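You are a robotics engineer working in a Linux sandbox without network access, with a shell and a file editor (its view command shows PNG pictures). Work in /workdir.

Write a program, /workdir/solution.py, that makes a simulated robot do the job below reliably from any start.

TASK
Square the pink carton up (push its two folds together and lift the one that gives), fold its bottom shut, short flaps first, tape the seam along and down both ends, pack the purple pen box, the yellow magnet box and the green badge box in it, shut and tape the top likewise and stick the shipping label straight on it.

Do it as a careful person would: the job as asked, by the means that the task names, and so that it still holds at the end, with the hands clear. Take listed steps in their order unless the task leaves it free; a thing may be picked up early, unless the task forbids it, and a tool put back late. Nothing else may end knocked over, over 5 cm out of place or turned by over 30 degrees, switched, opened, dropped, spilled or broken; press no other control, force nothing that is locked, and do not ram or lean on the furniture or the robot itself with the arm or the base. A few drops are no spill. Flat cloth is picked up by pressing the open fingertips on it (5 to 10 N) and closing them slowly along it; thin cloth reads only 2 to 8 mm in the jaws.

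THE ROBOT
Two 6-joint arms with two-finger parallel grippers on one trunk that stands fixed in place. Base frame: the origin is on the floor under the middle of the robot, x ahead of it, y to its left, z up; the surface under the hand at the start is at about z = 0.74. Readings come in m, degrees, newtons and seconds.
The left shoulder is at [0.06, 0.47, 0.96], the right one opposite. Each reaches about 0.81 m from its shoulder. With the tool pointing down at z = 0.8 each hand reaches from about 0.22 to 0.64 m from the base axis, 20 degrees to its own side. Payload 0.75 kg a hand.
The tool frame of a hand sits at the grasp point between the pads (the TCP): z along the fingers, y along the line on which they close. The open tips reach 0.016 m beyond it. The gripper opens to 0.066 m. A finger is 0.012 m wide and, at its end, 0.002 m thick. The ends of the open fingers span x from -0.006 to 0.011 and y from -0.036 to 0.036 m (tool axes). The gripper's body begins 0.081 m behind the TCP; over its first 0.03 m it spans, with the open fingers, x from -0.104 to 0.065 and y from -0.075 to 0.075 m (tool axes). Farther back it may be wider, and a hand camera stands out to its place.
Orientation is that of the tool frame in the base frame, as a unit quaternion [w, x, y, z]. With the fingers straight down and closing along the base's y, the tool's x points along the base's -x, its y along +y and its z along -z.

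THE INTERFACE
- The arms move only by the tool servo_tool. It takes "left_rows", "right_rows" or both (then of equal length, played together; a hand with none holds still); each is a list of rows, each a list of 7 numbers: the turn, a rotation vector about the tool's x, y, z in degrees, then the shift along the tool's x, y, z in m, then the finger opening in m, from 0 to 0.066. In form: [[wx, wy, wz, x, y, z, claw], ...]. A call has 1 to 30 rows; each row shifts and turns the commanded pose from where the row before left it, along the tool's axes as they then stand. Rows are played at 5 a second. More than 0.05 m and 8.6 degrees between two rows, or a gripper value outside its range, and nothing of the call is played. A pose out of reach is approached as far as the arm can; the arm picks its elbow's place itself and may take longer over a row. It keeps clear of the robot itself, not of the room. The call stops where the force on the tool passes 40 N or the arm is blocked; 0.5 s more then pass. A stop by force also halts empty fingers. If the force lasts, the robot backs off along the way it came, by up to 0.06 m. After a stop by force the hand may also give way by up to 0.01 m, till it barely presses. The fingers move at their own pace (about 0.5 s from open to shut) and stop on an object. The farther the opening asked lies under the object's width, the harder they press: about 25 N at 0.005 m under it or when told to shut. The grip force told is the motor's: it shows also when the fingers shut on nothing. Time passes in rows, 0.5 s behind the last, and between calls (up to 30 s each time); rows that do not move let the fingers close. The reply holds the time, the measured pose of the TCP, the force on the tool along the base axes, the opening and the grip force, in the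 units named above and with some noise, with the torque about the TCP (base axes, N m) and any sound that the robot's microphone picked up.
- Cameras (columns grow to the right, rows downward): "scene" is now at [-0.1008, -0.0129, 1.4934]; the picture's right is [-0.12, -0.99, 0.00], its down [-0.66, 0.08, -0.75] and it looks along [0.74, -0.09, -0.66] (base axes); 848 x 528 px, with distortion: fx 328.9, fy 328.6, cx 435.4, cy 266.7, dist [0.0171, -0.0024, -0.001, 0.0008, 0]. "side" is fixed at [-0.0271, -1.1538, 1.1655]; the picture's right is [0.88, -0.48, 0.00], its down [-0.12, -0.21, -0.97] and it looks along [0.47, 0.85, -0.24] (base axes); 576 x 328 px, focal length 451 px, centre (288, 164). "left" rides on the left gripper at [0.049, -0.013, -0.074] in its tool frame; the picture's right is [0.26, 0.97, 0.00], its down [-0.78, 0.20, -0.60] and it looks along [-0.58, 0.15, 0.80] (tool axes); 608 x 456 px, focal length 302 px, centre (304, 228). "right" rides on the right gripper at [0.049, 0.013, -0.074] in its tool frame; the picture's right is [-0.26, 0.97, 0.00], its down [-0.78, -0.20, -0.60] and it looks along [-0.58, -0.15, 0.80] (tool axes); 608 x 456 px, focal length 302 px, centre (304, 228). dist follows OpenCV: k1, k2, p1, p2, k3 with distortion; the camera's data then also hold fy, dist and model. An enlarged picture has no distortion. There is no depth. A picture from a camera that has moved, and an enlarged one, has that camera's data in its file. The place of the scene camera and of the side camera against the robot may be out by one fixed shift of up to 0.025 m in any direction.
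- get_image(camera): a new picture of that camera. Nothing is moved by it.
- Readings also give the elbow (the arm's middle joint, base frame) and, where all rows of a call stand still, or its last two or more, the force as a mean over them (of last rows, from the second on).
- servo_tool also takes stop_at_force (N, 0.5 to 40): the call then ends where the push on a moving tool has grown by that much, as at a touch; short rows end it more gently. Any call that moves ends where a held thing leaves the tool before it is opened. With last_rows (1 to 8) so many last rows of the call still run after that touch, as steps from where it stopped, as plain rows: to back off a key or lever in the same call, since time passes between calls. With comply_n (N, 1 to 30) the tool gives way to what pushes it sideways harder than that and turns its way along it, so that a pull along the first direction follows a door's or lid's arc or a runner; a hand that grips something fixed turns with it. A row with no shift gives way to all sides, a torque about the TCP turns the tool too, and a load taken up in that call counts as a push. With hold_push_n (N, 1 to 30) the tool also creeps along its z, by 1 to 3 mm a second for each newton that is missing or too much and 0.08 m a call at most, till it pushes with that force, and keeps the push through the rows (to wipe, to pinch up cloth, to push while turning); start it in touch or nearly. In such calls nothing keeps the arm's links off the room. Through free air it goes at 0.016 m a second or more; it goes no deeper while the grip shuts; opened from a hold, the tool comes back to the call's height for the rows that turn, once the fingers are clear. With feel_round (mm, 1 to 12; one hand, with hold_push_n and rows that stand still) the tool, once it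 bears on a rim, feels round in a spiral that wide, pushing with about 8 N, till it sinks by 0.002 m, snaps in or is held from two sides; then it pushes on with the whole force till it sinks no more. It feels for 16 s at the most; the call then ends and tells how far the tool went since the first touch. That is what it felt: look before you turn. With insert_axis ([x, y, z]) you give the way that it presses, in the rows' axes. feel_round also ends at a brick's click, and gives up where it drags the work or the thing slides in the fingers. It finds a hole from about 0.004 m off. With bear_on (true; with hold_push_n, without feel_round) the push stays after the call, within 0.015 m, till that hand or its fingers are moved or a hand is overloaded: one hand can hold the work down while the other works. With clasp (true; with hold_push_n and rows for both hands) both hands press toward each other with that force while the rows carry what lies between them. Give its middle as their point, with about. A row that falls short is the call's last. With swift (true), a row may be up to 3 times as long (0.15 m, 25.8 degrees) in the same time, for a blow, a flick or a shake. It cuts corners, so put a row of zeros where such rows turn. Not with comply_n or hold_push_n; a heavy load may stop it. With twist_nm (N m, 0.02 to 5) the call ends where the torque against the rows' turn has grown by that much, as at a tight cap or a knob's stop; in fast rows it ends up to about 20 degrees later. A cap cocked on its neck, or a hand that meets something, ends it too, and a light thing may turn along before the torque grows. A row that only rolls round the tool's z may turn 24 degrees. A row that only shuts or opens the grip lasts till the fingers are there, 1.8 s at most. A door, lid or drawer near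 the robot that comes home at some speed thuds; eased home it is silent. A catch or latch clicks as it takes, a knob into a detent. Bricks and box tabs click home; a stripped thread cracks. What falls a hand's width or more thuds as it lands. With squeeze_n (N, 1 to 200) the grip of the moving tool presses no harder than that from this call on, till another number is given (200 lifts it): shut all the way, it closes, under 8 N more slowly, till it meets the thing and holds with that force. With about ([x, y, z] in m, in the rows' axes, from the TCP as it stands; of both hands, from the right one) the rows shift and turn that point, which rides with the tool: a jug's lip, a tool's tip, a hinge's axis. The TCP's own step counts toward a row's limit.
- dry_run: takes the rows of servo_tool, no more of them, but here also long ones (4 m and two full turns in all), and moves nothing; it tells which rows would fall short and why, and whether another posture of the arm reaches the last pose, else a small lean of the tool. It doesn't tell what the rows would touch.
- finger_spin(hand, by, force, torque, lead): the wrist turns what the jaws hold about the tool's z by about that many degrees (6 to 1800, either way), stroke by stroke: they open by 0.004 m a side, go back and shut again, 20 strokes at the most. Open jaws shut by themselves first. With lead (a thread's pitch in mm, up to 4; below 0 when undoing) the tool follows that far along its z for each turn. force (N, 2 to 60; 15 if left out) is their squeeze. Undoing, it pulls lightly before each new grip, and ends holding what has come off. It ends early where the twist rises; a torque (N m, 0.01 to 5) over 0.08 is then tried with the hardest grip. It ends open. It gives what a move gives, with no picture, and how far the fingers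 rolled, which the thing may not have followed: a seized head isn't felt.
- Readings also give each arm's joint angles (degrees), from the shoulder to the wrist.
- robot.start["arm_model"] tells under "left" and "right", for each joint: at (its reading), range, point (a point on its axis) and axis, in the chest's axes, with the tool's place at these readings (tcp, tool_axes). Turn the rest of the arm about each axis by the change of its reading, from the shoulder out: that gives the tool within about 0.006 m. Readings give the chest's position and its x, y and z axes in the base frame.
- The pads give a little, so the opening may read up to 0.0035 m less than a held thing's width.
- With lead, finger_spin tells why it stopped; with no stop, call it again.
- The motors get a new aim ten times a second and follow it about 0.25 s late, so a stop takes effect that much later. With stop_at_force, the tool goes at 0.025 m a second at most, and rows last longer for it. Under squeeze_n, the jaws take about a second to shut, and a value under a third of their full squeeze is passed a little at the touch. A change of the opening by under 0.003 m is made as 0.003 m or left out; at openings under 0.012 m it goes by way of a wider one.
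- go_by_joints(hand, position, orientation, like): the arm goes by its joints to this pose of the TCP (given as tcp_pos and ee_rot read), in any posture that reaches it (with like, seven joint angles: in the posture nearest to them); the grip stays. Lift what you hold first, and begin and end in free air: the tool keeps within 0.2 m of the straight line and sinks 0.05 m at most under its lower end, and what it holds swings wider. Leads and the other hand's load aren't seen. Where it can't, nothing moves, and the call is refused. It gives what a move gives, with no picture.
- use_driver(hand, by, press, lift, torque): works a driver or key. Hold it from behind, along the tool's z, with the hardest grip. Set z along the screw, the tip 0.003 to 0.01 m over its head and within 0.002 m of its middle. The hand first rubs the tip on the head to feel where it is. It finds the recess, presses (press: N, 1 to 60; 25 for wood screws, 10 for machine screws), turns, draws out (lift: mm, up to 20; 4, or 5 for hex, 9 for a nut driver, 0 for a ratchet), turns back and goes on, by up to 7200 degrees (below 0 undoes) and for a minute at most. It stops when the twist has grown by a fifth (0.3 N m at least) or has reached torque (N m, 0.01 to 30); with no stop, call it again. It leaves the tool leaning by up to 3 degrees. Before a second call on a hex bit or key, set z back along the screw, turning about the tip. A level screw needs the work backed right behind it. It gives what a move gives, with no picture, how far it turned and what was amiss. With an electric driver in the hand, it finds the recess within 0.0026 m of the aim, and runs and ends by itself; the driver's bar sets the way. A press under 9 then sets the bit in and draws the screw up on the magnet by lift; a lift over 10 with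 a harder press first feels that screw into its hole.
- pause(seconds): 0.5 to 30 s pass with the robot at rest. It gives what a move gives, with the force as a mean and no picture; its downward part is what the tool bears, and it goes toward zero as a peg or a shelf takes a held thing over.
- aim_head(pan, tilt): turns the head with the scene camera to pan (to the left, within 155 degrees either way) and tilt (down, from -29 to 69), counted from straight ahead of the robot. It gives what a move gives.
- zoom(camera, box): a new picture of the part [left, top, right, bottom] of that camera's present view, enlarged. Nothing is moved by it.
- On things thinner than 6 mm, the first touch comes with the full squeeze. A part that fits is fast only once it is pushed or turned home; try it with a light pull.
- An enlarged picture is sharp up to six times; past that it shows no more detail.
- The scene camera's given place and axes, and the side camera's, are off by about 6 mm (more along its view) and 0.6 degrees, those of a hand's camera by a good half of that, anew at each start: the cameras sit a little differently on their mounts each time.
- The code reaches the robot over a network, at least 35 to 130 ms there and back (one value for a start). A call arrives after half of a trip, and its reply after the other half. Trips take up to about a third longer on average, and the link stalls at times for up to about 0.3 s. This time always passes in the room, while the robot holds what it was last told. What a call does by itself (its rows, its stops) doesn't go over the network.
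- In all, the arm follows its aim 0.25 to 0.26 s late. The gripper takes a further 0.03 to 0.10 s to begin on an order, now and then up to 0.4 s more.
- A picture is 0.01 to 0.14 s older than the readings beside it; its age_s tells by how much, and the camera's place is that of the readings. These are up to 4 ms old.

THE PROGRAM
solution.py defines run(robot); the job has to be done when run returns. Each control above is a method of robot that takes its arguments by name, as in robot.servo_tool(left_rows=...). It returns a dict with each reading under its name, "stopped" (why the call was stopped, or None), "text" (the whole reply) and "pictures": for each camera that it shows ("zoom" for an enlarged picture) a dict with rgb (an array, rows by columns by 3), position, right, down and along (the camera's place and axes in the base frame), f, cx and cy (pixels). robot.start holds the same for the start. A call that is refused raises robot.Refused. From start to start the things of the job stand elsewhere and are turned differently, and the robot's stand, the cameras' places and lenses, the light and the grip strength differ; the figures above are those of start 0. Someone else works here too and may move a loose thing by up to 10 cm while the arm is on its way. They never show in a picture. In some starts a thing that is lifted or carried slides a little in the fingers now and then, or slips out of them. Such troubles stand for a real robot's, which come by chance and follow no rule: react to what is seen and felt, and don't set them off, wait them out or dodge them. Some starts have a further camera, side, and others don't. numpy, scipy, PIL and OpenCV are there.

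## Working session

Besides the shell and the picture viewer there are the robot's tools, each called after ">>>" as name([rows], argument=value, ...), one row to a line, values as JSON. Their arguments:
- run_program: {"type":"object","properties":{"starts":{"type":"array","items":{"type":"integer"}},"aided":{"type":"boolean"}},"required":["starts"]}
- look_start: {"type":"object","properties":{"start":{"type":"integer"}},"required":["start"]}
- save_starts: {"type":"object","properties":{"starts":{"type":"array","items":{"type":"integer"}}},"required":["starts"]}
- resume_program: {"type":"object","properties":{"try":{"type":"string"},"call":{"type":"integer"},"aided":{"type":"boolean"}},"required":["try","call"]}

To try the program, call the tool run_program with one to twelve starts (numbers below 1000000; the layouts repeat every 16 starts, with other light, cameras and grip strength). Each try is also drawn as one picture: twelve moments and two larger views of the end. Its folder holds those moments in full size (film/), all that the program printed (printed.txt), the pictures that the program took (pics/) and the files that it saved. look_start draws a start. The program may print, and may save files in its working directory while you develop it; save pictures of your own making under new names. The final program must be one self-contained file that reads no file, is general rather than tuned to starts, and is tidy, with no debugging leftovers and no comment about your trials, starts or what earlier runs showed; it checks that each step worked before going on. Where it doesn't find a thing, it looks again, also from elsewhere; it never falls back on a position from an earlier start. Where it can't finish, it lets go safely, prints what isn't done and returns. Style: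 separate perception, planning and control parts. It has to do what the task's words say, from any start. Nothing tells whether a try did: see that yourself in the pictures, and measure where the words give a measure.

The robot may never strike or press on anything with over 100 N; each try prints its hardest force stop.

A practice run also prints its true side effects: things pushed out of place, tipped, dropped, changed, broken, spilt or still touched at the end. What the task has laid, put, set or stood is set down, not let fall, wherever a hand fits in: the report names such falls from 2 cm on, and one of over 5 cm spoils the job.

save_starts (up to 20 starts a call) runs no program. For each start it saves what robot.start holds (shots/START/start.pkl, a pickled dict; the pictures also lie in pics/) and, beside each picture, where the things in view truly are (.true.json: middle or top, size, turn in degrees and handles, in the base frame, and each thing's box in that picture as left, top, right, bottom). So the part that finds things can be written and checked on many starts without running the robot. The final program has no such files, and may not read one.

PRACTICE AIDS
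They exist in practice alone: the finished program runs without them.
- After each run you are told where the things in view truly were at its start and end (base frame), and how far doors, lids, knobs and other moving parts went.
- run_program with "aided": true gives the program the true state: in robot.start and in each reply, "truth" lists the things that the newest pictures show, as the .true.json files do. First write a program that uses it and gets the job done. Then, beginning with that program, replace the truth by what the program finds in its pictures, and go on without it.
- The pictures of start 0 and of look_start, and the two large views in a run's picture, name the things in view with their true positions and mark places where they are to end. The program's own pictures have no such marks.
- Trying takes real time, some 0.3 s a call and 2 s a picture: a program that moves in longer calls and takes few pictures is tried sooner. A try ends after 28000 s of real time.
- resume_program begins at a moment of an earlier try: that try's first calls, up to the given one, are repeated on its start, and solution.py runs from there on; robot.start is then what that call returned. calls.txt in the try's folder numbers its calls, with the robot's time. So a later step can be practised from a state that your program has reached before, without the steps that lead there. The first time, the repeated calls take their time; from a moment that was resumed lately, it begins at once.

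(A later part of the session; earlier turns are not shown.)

```bash
cd /workdir; ls; ls dev; wc -l dev/*.py
```

```text
dev
old
pics
runs
shots
solution.py
start0
tmp
__pycache__
bot.py
cam.py
cart.py
core.py
geo.py
go.sh
gunx.py
job.py
kin.py
lab.py
last.sh
log.sh
plan.py
pr.sh
run.py
sheet.py
snap.sh
tail.sh
tp.py
vision.py
   108 dev/bot.py
    30 dev/cam.py
    25 dev/cart.py
   302 dev/core.py
    96 dev/geo.py
    22 dev/gunx.py
   709 dev/job.py
    46 dev/kin.py
    38 dev/lab.py
   501 dev/plan.py
    90 dev/run.py
    14 dev/sheet.py
    15 dev/tp.py
   459 dev/vision.py
  2455 total
```

```bash
cd /workdir; cat dev/core.py dev/plan.py
```

```text
from collections import namedtuple
from functools import partial
from itertools import product

import cv2
import numpy as np
from scipy.spatial.transform import Rotation

X, Y, Z = np.eye(3)
HANDS = {'left': 1, 'right': -1}
OPEN, SHUT, TIP = 0.066, 0.0, 0.016


class Trouble(Exception):
    """A step did not work."""


class Refusal(Trouble):
    """The robot did not begin a move."""


def require(condition, trouble):
    if not condition:
        raise Trouble(trouble)


# ---------------------------------------------------------------- geometry

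def unit(v):
    v = np.asarray(v, float)
    return v / np.linalg.norm(v)


def rot(axis, degrees):
    x, y, z = unit(axis)
    k = np.array([[0, -z, y], [z, 0, -x], [-y, x, 0]])
    a = np.radians(degrees)
    return np.eye(3) + np.sin(a) * k + (1 - np.cos(a)) * k @ k


def sind(a):
    return np.sin(np.radians(a))


def cosd(a):
    return np.cos(np.radians(a))


def wrap(a, period=360):
    return (a + period / 2) % period - period / 2


def heading(v):
    return np.degrees(np.arctan2(v[1], v[0]))


def along(degrees):
    return np.array([cosd(degrees), sind(degrees), 0])


def rotvec(R):
    return Rotation.from_matrix(R).as_rotvec(degrees=True)


def turned(v):
    return Rotation.from_rotvec(v, degrees=True).as_matrix()


def angle_between(A, B):
    return np.linalg.norm(rotvec(A.T @ B))


def slerp(A, B, t):
    return A @ turned(rotvec(A.T @ B) * t)


def frame(z, x=None, y=None):
    """Tool axes with the fingers along z, and x or y as near to the given direction as may be."""
    z = unit(z)
    x = np.cross(y, z) if x is None else np.asarray(x, float)
    x = unit(x - z * (x @ z))
    return np.column_stack([x, np.cross(z, x), z])


def leaning(direction, lean):
    """Tool axes with the fingers lean degrees from straight down toward direction, the hand's camera below."""
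    return frame(direction * sind(lean) - Z * cosd(lean), x=-direction * cosd(lean) - Z * sind(lean))


# -------------------------------------------------------------- kinematics

UPPER_ARM, FOREARM, WRIST, ELBOW_BEND = 0.3059, 0.300, 0.1997, 11.27
JOINT_RANGE = np.array([[-175, 175], [-104, 70], [25, 178], [-175, 175], [-105, 126], [-175, 175]], float)
JOINT_STIFFNESS = np.array([45, 250, 230, 35, 70, 35])     # N m per radian
JOINT_LAG = np.array([0.25, 0.5, 0.45, 0.25, 0.25, 0.25])  # degrees by which friction holds a joint back
LINK_WEIGHTS = (7.5, 4.0, 1.8)                             # N at the elbow, the wrist and the TCP


def shoulder(hand):
    return np.array([0.06, 0.47 * HANDS[hand], 0.96])


def chain(hand, q):
    """The joints' axes, a point on each, and the pose of the TCP."""
    s, base = HANDS[hand], shoulder(hand)
    waist = rot(Z, -s * q[0])
    elbow = base + waist @ rot(Y, q[1] + ELBOW_BEND) @ Z * UPPER_ARM
    arm = waist @ rot(Y, q[1] + q[2])
    wrist = elbow + arm @ Z * FOREARM
    rolled = arm @ rot(Z, -s * q[3])
    R = rolled @ rot(Y, q[4]) @ rot(Z, -s * q[5])
    axes = np.array([-s * Z, waist @ Y, waist @ Y, -s * arm @ Z, rolled @ Y, -s * R @ Z])
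    return axes, np.array([base, base, elbow, wrist, wrist, wrist]), wrist + R @ Z * WRIST, R


def forward(hand, q):
    return chain(hand, q)[2:]


def inverse(hand, p, R, near):
    """The joint angles for a pose, with the wrist turned most like in near; None if it is out of reach."""
    s = HANDS[hand]
    w = p - R @ Z * WRIST - shoulder(hand)
    d = np.linalg.norm(w)
    if not 0.05 < d < UPPER_ARM + FOREARM:
        return None
    upper = np.degrees(np.arccos((UPPER_ARM ** 2 + d * d - FOREARM ** 2) / (2 * UPPER_ARM * d)))
    lower = np.degrees(np.arccos((FOREARM ** 2 + d * d - UPPER_ARM ** 2) / (2 * FOREARM * d)))
    slope = np.degrees(np.arccos(w[2] / d))
    arm = [-s * heading(w), slope - upper - ELBOW_BEND, upper + lower + ELBOW_BEND]
    M = (rot(Z, heading(w)) @ rot(Y, slope + lower)).T @ R
    bend, first, last = np.degrees(np.arccos(np.clip(M[2, 2], -1, 1))), heading(M[:, 2]), heading([-M[2, 0], M[2, 1]])
    options = [np.array(arm + [wrap(-s * (first + flip)), sign * bend, wrap(-s * (last + flip))])
               for flip, sign in ((0, 1), (180, -1))]
    return min(options, key=lambda q: np.abs(q - near)[3:].sum())


def joint_room(q):
    """Degrees left to the nearest end of a joint's range."""
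    return -90.0 if q is None else np.minimum(q - JOINT_RANGE[:, 0], JOINT_RANGE[:, 1] - q).min()


def give(hand, q, loads):
    """Degrees by which the joints yield to the arm's weight and to loads: (point in the tool's axes, force)."""
    axes, points, p, R = chain(hand, q)
    forces = [(at, -weight * Z, joints) for at, weight, joints in zip((points[2], points[3], p), LINK_WEIGHTS, (2, 3, 6))]
    forces += [(p + R @ at, force, 6) for at, force in loads]
    torque = sum((axes * np.cross(at - points, force)).sum(1) * (np.arange(6) < joints) for at, force, joints in forces)
    return np.degrees(torque / JOINT_STIFFNESS)


# ------------------------------------------------------------- arm control

Way = namedtuple('Way', 'p R grip push', defaults=(None, None, None, None))
Way.__doc__ = """Where the TCP is to be, the opening, and the force to be put on what it touches; None keeps a value."""


class Arm:
    """What one arm has been told, and how its soft joints are allowed for."""

    def __init__(self, hand, reading):
        self.hand, self.offset = hand, np.zeros(6)
        self.read(reading)
        self.grip = OPEN
        self.contact = Z * TIP
        self.load = []
        self.restart()

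    def read(self, reading):
        """The joints truly stand by their offsets away from what they read."""
        self.reading = reading
        self.q = np.array(reading[self.hand + '_joint angles'])[[0, 1, 3, 4, 5, 6]] + self.offset
        self.p, self.R = forward(self.hand, self.q)
        self.gap = reading[self.hand + '_finger_gap']
        self.force = np.array(reading.get(self.hand + '_mean force', reading[self.hand + '_force']))

    def restart(self):
        """Take the pose that is read for the commanded one, as the robot does at the start and after a stop."""
        w, x, y, z = self.reading[self.hand + '_ee_rot']
        self.aim = self.accepted = (np.array(self.reading[self.hand + '_tcp_pos']), Rotation.from_quat([x, y, z, w]).as_matrix())
        self.replan()

    def replan(self):
        """Let the next move begin where the arm is."""
        self.way = Way(self.p, self.R, self.grip, np.zeros(3))
        self.joints, self.drag, self.trim = self.q, np.zeros(6), np.zeros(6)

    @property
    def tip(self):
        return self.p + self.R @ self.contact

    @property
    def miss(self):
        """How far the tip is from where it was to be."""
        return self.tip - self.way.p - self.way.R @ self.contact

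    def aim_at(self, way):
        """The pose to command so that the arm comes to rest at way."""
        q = inverse(self.hand, way.p, way.R, self.joints)
        require(joint_room(q) >= 0, f'the {self.hand} arm does not reach {np.round(way.p, 3)}')
        self.drag = np.clip(self.drag + (q - self.joints) / 0.4, -1, 1)
        self.joints, self.way = q, way
        wanted = q - give(self.hand, q, self.load + [(self.contact, -way.push)]) + self.drag * JOINT_LAG + self.trim - self.offset
        return forward(self.hand, np.clip(wanted, JOINT_RANGE[:, 0] - [0, 0, 8, 0, 0, 0], JOINT_RANGE[:, 1]))


def filled(way, before):
    return Way(*(old if new is None else new for new, old in zip(Way(*way), before)))


def between(a, b, t):
    return Way(a.p + (b.p - a.p) * t, slerp(a.R, b.R, t), b.grip, a.push + (np.asarray(b.push) - a.push) * t)


class Arms:
    """Moves both arms through poses in the base frame."""

    ROW_TIME, ROWS_A_CALL, ROW_SHIFT, ROW_TURN = 0.2, 30, 0.048, 8.3

    def __init__(self, robot):
        self.robot = robot
        self.arm = {hand: Arm(hand, robot.start) for hand in HANDS}
        self.sounds = ''

    def __getitem__(self, hand):
        return self.arm[hand]

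    def call(self, name, **arguments):
        """Use a control of the robot. No move is meant to end in a stop."""
        try:
            reply = getattr(self.robot, name)(**arguments)
        except self.robot.Refused as refusal:
            for arm in self.arm.values():
                arm.aim = arm.accepted
            raise Refusal(f'the robot refused: {refusal}')
        for arm in self.arm.values():
            if arm.hand + '_tcp_pos' in reply:
                arm.read(reply)
            if reply.get('stopped'):
                arm.restart()
            arm.accepted = arm.aim
        self.sounds += ''.join(line for line in reply['text'].split('\n') if line.startswith('heard'))
        require(not reply.get('stopped'), reply.get('stopped'))
        return reply

    def jump(self, hand, p, R, like, halvings=2):
        """Go by the joints, through free air, to the posture most like the given one; in two legs where one is refused."""
        arm = self[hand]
        posture = inverse(hand, p, R, np.array(like, float))
        require(posture is not None, f'the {hand} arm does not reach {np.round(p, 3)}')
        arm.joints, arm.trim, arm.drag = posture, np.zeros(6), np.sign(posture - arm.q)
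        arm.aim = arm.aim_at(Way(p, R, arm.grip, np.zeros(3)))
        x, y, z, w = Rotation.from_matrix(arm.aim[1]).as_quat().tolist()
        try:
            self.call('go_by_joints', hand=hand, position=arm.aim[0].tolist(), orientation=[w, x, y, z], like=np.insert(posture, 2, 0).tolist())
        except Refusal:
            if not halvings:
                raise
            halfway = (arm.q + posture) / 2
            self.jump(hand, np.r_[(arm.p + p)[:2] / 2, max(arm.p[2], p[2])], forward(hand, halfway)[1], halfway, halvings - 1)
            self.jump(hand, p, R, like, halvings - 1)

    def move(self, speed=0.15, turn=38, rest=1, options=None, **ways):
        """Take each named hand through its list of ways, both in step."""
        ways = {hand: w if isinstance(w, list) else [w] for hand, w in ways.items()}
        aims = {hand: [] for hand in ways}
        for k in range(max(map(len, ways.values()))):
            legs = {hand: (self[hand].way, filled(w[min(k, len(w) - 1)], self[hand].way)) for hand, w in ways.items()}
            seconds = max(max(np.linalg.norm(b.p - a.p) / speed, angle_between(a.R, b.R) / turn,
                              np.linalg.norm(b.push - a.push) / 10) for a, b in legs.values())
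            steps = max(1, int(np.ceil(seconds / self.ROW_TIME - 1e-6)))
            for i in range(1, steps + 1):
                for hand, (a, b) in legs.items():
                    aims[hand].append((*self[hand].aim_at(between(a, b, i / steps)), b.grip))
        self.play({hand: a + a[-1:] * rest for hand, a in aims.items()}, options or {})

    def play(self, aims, options):
        rows = {hand: [] for hand in aims}
        for targets in zip(*aims.values()):
            pairs = [(self[hand], target) for hand, target in zip(aims, targets)]
            parts = int(np.ceil(max(max(np.linalg.norm(p - arm.aim[0]) / self.ROW_SHIFT,
                                        angle_between(arm.aim[1], R) / self.ROW_TURN, 1) for arm, (p, R, _) in pairs)))
            for arm, (p, R, grip) in pairs:
                (p0, R0), step = arm.aim, rotvec(arm.aim[1].T @ R) / parts
                rows[arm.hand] += [[*step.tolist(), *((R0 @ turned(step * i)).T @ (p - p0) / parts).tolist(), float(grip)]
                                   for i in range(parts)]
                arm.aim, arm.grip = (p, R), grip
        for first in range(0, len(next(iter(rows.values()))), self.ROWS_A_CALL):
            batch = {hand + '_rows': r[first:first + self.ROWS_A_CALL] for hand, r in rows.items()}
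            self.call('servo_tool', **batch, **options)

    def settle(self, *hands):
        """In free air: take up what is left between the wanted and the read pose."""
        for hand in hands:
            self[hand].trim += np.clip(self[hand].joints - self[hand].q, -3, 3) * 0.8
        self.move(**{hand: Way() for hand in hands})

    def shift(self, hand, by, **how):
        self.move(**{hand: Way(self[hand].way.p + by)}, **how)

    def fingers(self, hand, opening, squeeze=200):
        self.move(**{hand: Way(grip=opening)}, rest=0, options={'squeeze_n': squeeze})
from core import *

# ------------------------------------------------------- the things' shapes

TABLE = 0.74
LENGTH, WIDTH, HEIGHT, FLAP, CARD = 0.24, 0.17, 0.101, 0.085, 0.004
SHORT_HINGE, LONG_HINGE = 0.0465, 0.0515     # from the carton's middle, along its tube
LID = LONG_HINGE + CARD / 2                  # the outside of the shut long flaps
ON_FLAPS, UPRIGHT = TABLE + FLAP + LONG_HINGE, TABLE + LID    # height of the carton's middle
ROLLER = 0.012
BOXES = {'purple': (0.165, 0.036, 0.03), 'yellow': (0.075, 0.05, 0.032), 'green': (0.055, 0.05, 0.036)}
HAND_SHAPE = np.array([[0, s * 0.036, TIP] for s in (-1, 1)] + [[0, s * 0.076, -0.08] for s in (-1, 1)] + [[0.064, 0, -0.07], [-0.104, 0, -0.09]])
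LABEL, FEEDER = (0.114, 0.076), (0.118, 0.12, 0.075)


class Place(namedtuple('Place', 'middle yaw size', defaults=[None])):
    """An upright frame: u along the thing, a across it to the left."""

    @property
    def u(self):
        return along(self.yaw)

    @property
    def a(self):
        return along(self.yaw + 90)

    def at(self, u=0.0, a=0.0, z=0.0):
        return self.middle + self.u * u + self.a * a + Z * z

    def toward(self, other, t):
        return Place(self.middle + (other.middle - self.middle) * t, self.yaw + wrap(other.yaw - self.yaw) * t)

    def near(self, other, distance, turn, period=360):
        return np.linalg.norm(other.middle - self.middle) < distance and abs(wrap(other.yaw - self.yaw, period)) < turn


# ---------------------------------------------------------------- planning

def tips(point, R, grip=None, push=(0, 0, 0)):
    """The way that puts the fingertips at point."""
    return Way(point - R @ Z * TIP, R, grip, np.array(push, float))


def follow(hand, q, ways):
    """The least room, in degrees, that the joints have along the ways when they begin at q."""
    room = joint_room(q)
    for a, b in zip(ways, ways[1:]):
        steps = 1 + int(max(np.linalg.norm(b.p - a.p) / 0.03, angle_between(a.R, b.R) / 10))
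        for t in np.arange(1, steps + 1) / steps:
            after = inverse(hand, a.p + (b.p - a.p) * t, slerp(a.R, b.R, t), q)
            if after is None:
                return -90.0
            room, q = min(room, joint_room(after), 45 - np.abs(after - q).max(), abs(after[4]) - 4), after
    return room


def best_posture(hand, ways):
    """The joints to begin with that leave most room along the ways, and that room."""
    q = inverse(hand, ways[0].p, ways[0].R, np.array([0, 0, 90, 0, 60, 0]))
    if q is None:
        return None, -90.0
    postures = (q, np.r_[q[:3], wrap(q[3] + 180), -q[4], wrap(q[5] + 180)])
    return max(((q, follow(hand, q, ways)) for q in postures), key=lambda result: min(result[1], 15) + (result[0][4] > 0))
< truncated lines 366-532 >

def plan_hold(carton, stances):
    """The left hand's fingertips over the carton's top, leaning in from its near end or, swung round, from its side."""
    return [tips(carton.at(u, a, LID + z), leaning(along(carton.yaw - swing), lean), grip, -Z * force)
            for u, a, z, swing, lean, grip, force in stances]


def plan_wedge(carton):
    """The fingers' flanks lie over the near short flap's hinge, which keeps that flap down and the carton in place."""
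    above, near, down = plan_hold(carton, [(-0.1, 0.028, z, 8, 58, 0.014, 0) for z in (0.1, 0.03)] + [(-0.093, 0.028, -0.002, 8, 58, 0.014, 0)])
    return [above, near] + [down._replace(push=-Z * 9 - carton.u * 1.5 - carton.a * brace) for brace in (0, 1, 1.5, 1, 0)]


def plan_back_stop(carton):
    """Close to the left long flap's hinge the left hand takes up the push on the right one."""
    return plan_long_flap(carton, 'left', [(0, 0.1, 80, 0.075, 0), (0, 0.034, 86, 0.04, 0), (0, 0.034, 86, 0.012, 0.3)] + [
        (0, radius, 86, 0.006, force) for radius, force in ((0.031, 2.5), (0.03, 3.9), (0.03, 2.6), (0.03, 0.5))])


def plan_first_flap(carton):
    return plan_long_flap(carton, 'right', [(0, 0.1, 80, 0.075, 0), (0, 0.068, 88, 0.06, 0), (0, 0.068, 88, 0.04, 0), (0, 0.065, 84, 0.005, 2.5),
                                            (30, 0.062, 62, 0.005, 4.5), (55, 0.06, 45, 0.004, 4.5), (90, 0.058, 29, 0.003, 13)])


def plan_climb(carton):
    """From the wedge over the left long flap."""
    return plan_hold(carton, [(-0.105, 0.03, 0.04, 8, 52, 0.014, 0), (-0.11, 0.06, 0.115, 35, 34, 0.04, 0), (-0.03, 0.15, 0.115, 75, 55, 0.04, 0)])


def plan_second_flap(carton):
    return plan_long_flap(carton, 'left', [(0, 0.069, 86, 0.055, 0), (0, 0.069, 82, 0.006, 1.5), (30, 0.067, 65, 0.005, 4),
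                                           (55, 0.063, 57, 0.005, 4.5), (90, 0.058, 52, 0.004, 7)])


def plan_straddle(carton):
    """The left hand presses both long flaps down, a finger on each side of the seam."""
    return plan_long_flap(carton, 'left', [(60, 0.06, 55, 0.012, 0)]) + plan_hold(carton, [
        (-0.04, 0.06, 0.075, 60, 46, OPEN, 0), (-0.06, 0.035, 0.08, 35, 34, OPEN, 0), (-0.075, 0.01, 0.075, 10, 46, OPEN, 0),
        (-0.075, 0.006, 0.035, 10, 48, OPEN, 1), (-0.075, 0, 0.004, 10, 48, OPEN, 11)])


def plan_side_hold(carton):
    """The left hand keeps the carton in place, beside the tape's track."""
    return plan_hold(carton, [(-0.075, 0, 0.025, 10, 48, 0.02, 0), (-0.06, 0.066, 0.03, 35, 36, 0.012, 0),
                              (-0.01, 0.066, 0.025, 62, 48, 0.012, 0), (-0.01, 0.066, 0.003, 62, 48, 0.012, 13)])


def plan_clasp(middle, axis, half, turn, hand, tilt, force=0.0):
    """A hand on the wall that lies half from the middle along axis, rolled about the axis by turn."""
    inward = HANDS[hand] * axis
    R = rot(np.cross(Z, inward), tilt) @ rot(axis, turn) @ leaning(inward, 90)
    return tips(middle - inward * half, R, 0.05, inward * force)


def plan_slide(carton, goal):
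    """Both hands clasp the carton by its long walls, as near to their middle as the left one reaches, and slide it to goal."""
    def ways(hand, u):
        def on(share, off, above, force=0.0):
            place = carton.toward(goal, share)
            return plan_clasp(place.at(u, 0, 0.012 + above), -place.a, WIDTH / 2 + CARD + off, 0, hand, 28, force)
        return [on(0, 0.035, 0.13), on(0, 0.025, 0), *(on(share, 0, 0, 5) for share in (0, 0.5, 1)), on(1, 0.025, 0), on(1, 0.035, 0.13)]
    u = next((u for u in (-0.01, -0.035, -0.06) if best_posture('left', ways('left', u))[1] > 5), -0.085)
    return {hand: ways(hand, u) for hand in HANDS}


def plan_stand_up(tube, goal):
    """The left hand pinches the lying tube's upper long flap, and swings the tube onto its top flaps."""
    def ways(swing, side):
        def on(share, turn, bend, above=0.0, back=0.0, grip=None):
            place = tube.toward(goal, share)
            body, flap = rot(place.u, -turn), rot(place.u, bend - turn)
            height = TABLE + (LONG_HINGE + FLAP) * sind(turn) + (WIDTH / 2 + CARD) * cosd(turn)
            hinge = np.r_[place.middle[:2], height + above] + body @ (Z * (WIDTH + CARD) / 2 - place.a * LONG_HINGE)
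            R = flap @ frame(along(place.yaw + 90 - swing), y=side * Z)
            return tips(hinge - place.u * 0.045 - flap @ place.a * (FLAP - 0.024) - R @ Z * back, R, grip)
        return [on(0, 0, -8, 0.06, 0.06, OPEN), on(0, 0, -5, 0, 0.05), on(0, 0, -4),
                on(0, 8, 0, 0.012), on(0.1, 28, 2, 0.02), on(0.3, 50, 2, 0.02), on(0.65, 70, 2, 0.02), on(1, 90, 2, 0.018),
                on(1, 90, 0, -0.002), on(1, 90, 0, grip=0.04), on(1, 90, 0, 0, 0.06)]
    return roomiest('left', (ways(swing, side) for swing in (15, 24, 32) for side in (1, -1)))


def plan_turn_over(carton, goal, hand):
    """Clasp the carton by its long walls, and turn it onto its bottom."""
    half, first, last = WIDTH / 2 + CARD, carton.at(z=-0.012), goal.at(z=0.012)
    high, turn = carton.toward(goal, 0.5), 180 if hand == 'left' else 155
    high = Place(np.r_[high.middle[:2], 0.96], high.yaw)
    return [plan_clasp(*step[:4], hand, *step[4:]) for step in (
        (first + Z * 0.12, -carton.a, half + 0.06, turn, 15), (first, -carton.a, half + 0.025, turn, 10),
        (first, -carton.a, half, turn, 10, 6), (first + Z * 0.04, -carton.a, half, turn, 5, 6),
        *((high.middle, -high.a, half, turn - done, 0, 6) for done in (0, 60, 120, 180)),
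        (last + Z * 0.025, -goal.a, half, turn - 180, 17, 6), (last, -goal.a, half, turn - 180, 20, 6),
        (last, -goal.a, half + 0.03, turn - 180, 20), (last + Z * 0.15, -goal.a, half + 0.07, turn - 180, 25))]


PACKING = {'purple': (-0.033, -0.04, 5, -22), 'yellow': (-0.056, 0.032, -7, 17), 'green': (0.018, 0.032, 12, 17)}


def plan_packing(carton, name, size, above, force=0.0):
    """The left hand with a box over its place in the carton, leaning so as to clear the flaps."""
    u, a, pitch, roll = PACKING[name]
    _, width, height = size
    rest = 2 * CARD - LID + (height * cosd(roll) + width * abs(sind(roll))) / 2
    u, pitch = np.interp(above, (0.02, 0.07), (u, u / 3)), np.interp(above, (0.02, 0.11), (pitch, max(pitch, 3)))
    roll = np.interp(above, (0.11, 0.21), (roll, min(roll, -8)))
    return plan_box_grip(Place(carton.at(u, a, rest), carton.yaw), pitch, roll, above)._replace(push=-Z * force)


GUN_GRIP, GUN_MASS, GUN_WEIGHT = np.array([-0.2, 0.033, -0.004]), np.array([-0.12, 0.045, 0]), 4.5
GUN_ROLL, GUN_HANDLE = np.array([-0.107, 0.0615, 0]), np.array([-0.235, 0.033, 0])
GUN_PLATE = np.array([[x, y, -0.028] for x, y in ((-0.185, 0.016), (-0.185, 0.07), (-0.073, 0.07), (0.003, 0.006), (-0.003, -0.004))])
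GUN_RESTS = ((0, 0), (0, 180), (22, -90), (6, 90))    # rise of the roller's end and turn about the handle
GUN_LEVEL = 0.029    # of its middle plane, as it lies
GUN_FLEX = 8.5       # degrees by which the handle yields in the fingers, per N m
GUN_CREEP = 0.01     # how far it creeps through them while a strip is laid
GRIP_AXES = frame([cosd(92), 0, -sind(92)], x=X)


class Hold(namedtuple('Hold', 'grip axes')):
    """The gun's grip point and its axes (x from the handle to the roller, y toward the blade) in the tool's axes."""

    @property
    def roller(self):
        return self.grip - self.axes @ GUN_GRIP

    def moved(self, aside, swing, nod):
        return Hold(self.grip + self.axes @ Z * aside, self.axes @ rot(Y, swing) @ rot(Z, nod))


FRESH_HOLD = Hold(np.zeros(3), GRIP_AXES.T @ rot(Z, -2))


def plan_gun_lift(gun):
    """From above the lying gun to its handle, and on till it stands upright on its roller."""
    lying = rot(Z, gun.yaw)
    grip = Way(gun.middle + lying @ GUN_GRIP, lying @ rot(X, 8) @ GRIP_AXES, 0.05, np.zeros(3))
    end, raised = -Z * 0.026, []
    for roll, pitch, yaw, up in ((18, 10, -10, 0), (40, 16, -25, 0), (70, 24, -40, 0.001), (88, 30, -48, 0.003), (90, 35, -52, 0.07)):
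        R = rot(Z, yaw) @ lying @ rot(Y, pitch) @ rot(X, roll)
        raised.append(Way(gun.middle + end + Z * (up + ROLLER * sind(roll)) + R @ (GUN_GRIP - end), R @ GRIP_AXES, SHUT, np.zeros(3)))
    return [lifted(grip, Z * 0.12), lifted(grip, Z * 0.035), grip], raised


def plan_gun_pinch(point, across, pitch, roll, side):
    """The fingers close along the heading across, pitched toward where a gun that lies on its plate has its roller."""
    ahead = along(across - 90)
    return Way(point, rot(ahead, roll) @ frame(ahead * sind(pitch) - Z * cosd(pitch), y=side * along(across)), None, np.zeros(3))


def plan_gun_fetches(roller, axes, place):
    """Plans for a fallen gun, the best first: each has the ways down to it, those to carry it and those to lay it down."""
    on_edge = abs(axes[2, 1]) > abs(axes[2, 2])
    across, ahead = heading(axes[:, 2 if on_edge else 1]), along(heading(axes[:, 0]))
    handle, head, clearing = roller + axes @ [-0.25, 0.033, 0], roller + axes @ [-0.008, 0.008, 0], place.at(-0.19, 0.033)

    def hang_and_lay(grip, side, turn):
        hanging = clearing + Z * 0.285
        return ([grip._replace(p=np.r_[(0.8 * handle + 0.2 * hanging)[:2], hanging[2]])]
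                + [plan_gun_pinch(hanging, across + turn * t, 0, 0, side) for t in np.linspace(0, 1, 4)],
                [plan_gun_pinch(place.at(-0.25 * cosd(slope), 0.033, 0.25 * sind(slope) + above), across + turn, lean, 0, side)
                 for slope, above, lean in ((58, 0.04, 50), (52, 0, 45), (25, 0, 25), (0, 0, 8))])

    def tip_over(grip, side, turn):
        there = clearing - rot(Z, turn) @ ahead * 0.1 + Z * 0.015
        return ([lifted(grip, Z * 0.01), plan_gun_pinch(there + along(across + turn) * 0.03, across + turn, 0, 0, side)],
                [plan_gun_pinch(there, across + turn, 0, 48, side)])

    def haul(grip, side, turn):
        return [grip], [plan_gun_pinch(np.r_[(clearing + ahead * 0.12)[:2], grip.p[2] + 0.003], across, 0, 0, side)]

    home = wrap(place.yaw + 90 - across)
    by_handle = (handle, tip_over, (0, 50, -50)) if on_edge else (handle, hang_and_lay, (home, home - 360 * np.sign(home)))
    for point, move, turns in (by_handle, (head + Z * 0.008, haul, (0,))):
        for roll, pitch, side, turn in product((0, 12, -12, 22, -22), (0, 20, -20, 35, -35), (1, -1), turns):
            grip = plan_gun_pinch(point, across, pitch, roll, side)
            yield [lifted(grip, Z * above) for above in (0.11, 0.04, 0)], *move(grip, side, turn)


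def choose_gun_fetch(roller, axes, place, carton):
    """The first plan that the right arm reaches with the hand clear of the carton."""
    for plan in plan_gun_fetches(roller, axes, place):
        grip = plan[0][-1]
        low = [point for point in grip.p + HAND_SHAPE @ grip.R.T if point[2] < carton.middle[2] + LID + FLAP / 2]
        if distance_to(np.array(low), [carton]) > 0.005 and best_posture('right', in_a_row(plan))[1] > 6:
            return plan
    raise Trouble('the tape gun lies out of reach')


def gun_flex(axes, push):
    """The turn of the gun in the fingers, in its own axes, under its weight and a push of its roller."""
    torque = np.cross(GUN_MASS - GUN_GRIP, axes.T @ -Z * GUN_WEIGHT) + np.cross(-GUN_GRIP, axes.T @ -np.asarray(push, float))
    return rot(Z, GUN_FLEX * torque[2])


def gun_axes(travel, tilt):
    """The gun upright, its handle leaning by tilt toward the way of travel."""
    return frame(np.cross(Z, travel), x=-Z * cosd(tilt) - travel * sind(tilt))


def gun_way(hold, roller, travel, tilt, push=(0, 0, 0)):
    """The way that puts the gun's roller at a point."""
    axes = gun_axes(travel, tilt)
    R = axes @ gun_flex(axes, push).T @ hold.axes.T
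    return Way(roller + axes @ GUN_GRIP - R @ hold.grip, R, SHUT, np.array(push, float))


def held_gun(hold, p, R, push):
    """The roller and the axes of the gun in a tool at p, R."""
    unloaded = R @ hold.axes
    axes = unloaded @ gun_flex(unloaded, push)
    return p + R @ hold.grip - axes @ GUN_GRIP, axes


def plan_tape(carton, hold, u, z, tilt, along_push=0.0, down=0.0, a=0.0):
    return gun_way(hold, carton.at(u, a, LID + z), -carton.u, tilt, carton.u * along_push - Z * down)


def top_tilt(u):
    return float(np.interp(u, (-0.09, -0.03, 0.04, 0.106), (54, 38, 25, 15)))


def plan_gun_approach(carton, hold):
    """Low over the table, round the carton's corner to its far end."""
    low = TABLE + 0.06 - carton.at(z=LID)[2]
    return [plan_tape(carton, hold, 0.19, low, tilt, a=a) for a, tilt in ((-0.2, 30), (-0.13, 0))] + [plan_tape(carton, hold, 0.19, -0.044, -15, a=-0.13)]


def plan_gun_return(carton, hold, roller):
    """The gun's ways to get clear of the carton, and those toward its place."""
    u, a, z = np.array([carton.u, carton.a, Z]) @ (roller - carton.at(z=LID))
    beside = plan_tape(carton, hold, 0.19, TABLE + 0.06 - carton.at(z=LID)[2], 30, a=-0.2)
    if u > LENGTH / 2 or a < -WIDTH / 2:
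        return [plan_tape(carton, hold, 0.19, z, -5, a=min(a, side)) for side in (0, -0.13)], [beside]
    past = [plan_tape(carton, hold, 0.14, 0.04, 30, a=-0.15), beside]
    if u > -0.1:
        return [plan_tape(carton, hold, u, 0.05, np.interp(u, (-0.09, 0.1), (45, 12)))], past
    over = plan_tape(carton, hold, -0.05, 0.06, 25)
    return ([plan_tape(carton, hold, *stance) for stance in ((-0.155, z, 42), (-0.18, max(z, -0.02), 42), (-0.18, 0.05, 35))],
            [over._replace(R=rot(carton.u, 16) @ over.R)] + past)


def plan_far_look(carton):
    """The right hand's camera looks at the carton's far end."""
    points = (carton.at(u, a, LID + 0.025) for u, a in ((0.225, -0.11), (0.205, -0.125), (0.19, -0.145)))
    return roomiest('right', ([Way(point, leaning(unit((carton.at(LENGTH / 2) - point) * [1, 1, 0]), 0), OPEN)] for point in points))


def plan_label_grip(label, u, z, tilt, grip=None):
    """The left hand's fingertips above and under a label, u from its near end."""
    return tips(label.at(u - LABEL[0] / 2, 0, z), frame(label.u * cosd(tilt) - Z * sind(tilt), x=-label.a), grip)


def plan_peeling(label):
    """The ways to the end of the label that stands out from its feeder, and those that lift it off."""
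    return ([plan_label_grip(label, u, z, 18, 0.03) for u, z in ((-0.04, 0.08), (-0.03, 0), (0.012, 0))],
            [plan_label_grip(label, u, z, 18) for u, z in ((0.012, 0.03), (0, 0.08), (-0.06, 0.14))])


def label_spot(carton):
    return Place(carton.at(0, -0.039, LID), carton.yaw)


def plan_laying(carton):
    """The drooping label's free end touches down first; then the hand sinks, lets go and draws back."""
    return [plan_label_grip(label_spot(carton), *stance) for stance in (
        (0.03, 0.15, 18), (0.03, 0.08, 18), (0.03, 0.056, 18), (0.02, 0.035, 22), (0.015, 0.012, 28),
        (0.015, 0.016, 28, 0.016), (-0.03, 0.025, 28), (-0.05, 0.12, 35))]


def plan_smoothing(label, u, above, force=0.0):
    return tips(label.at(u, 0, above), leaning(label.u, -15), 0.045, -Z * force)
```

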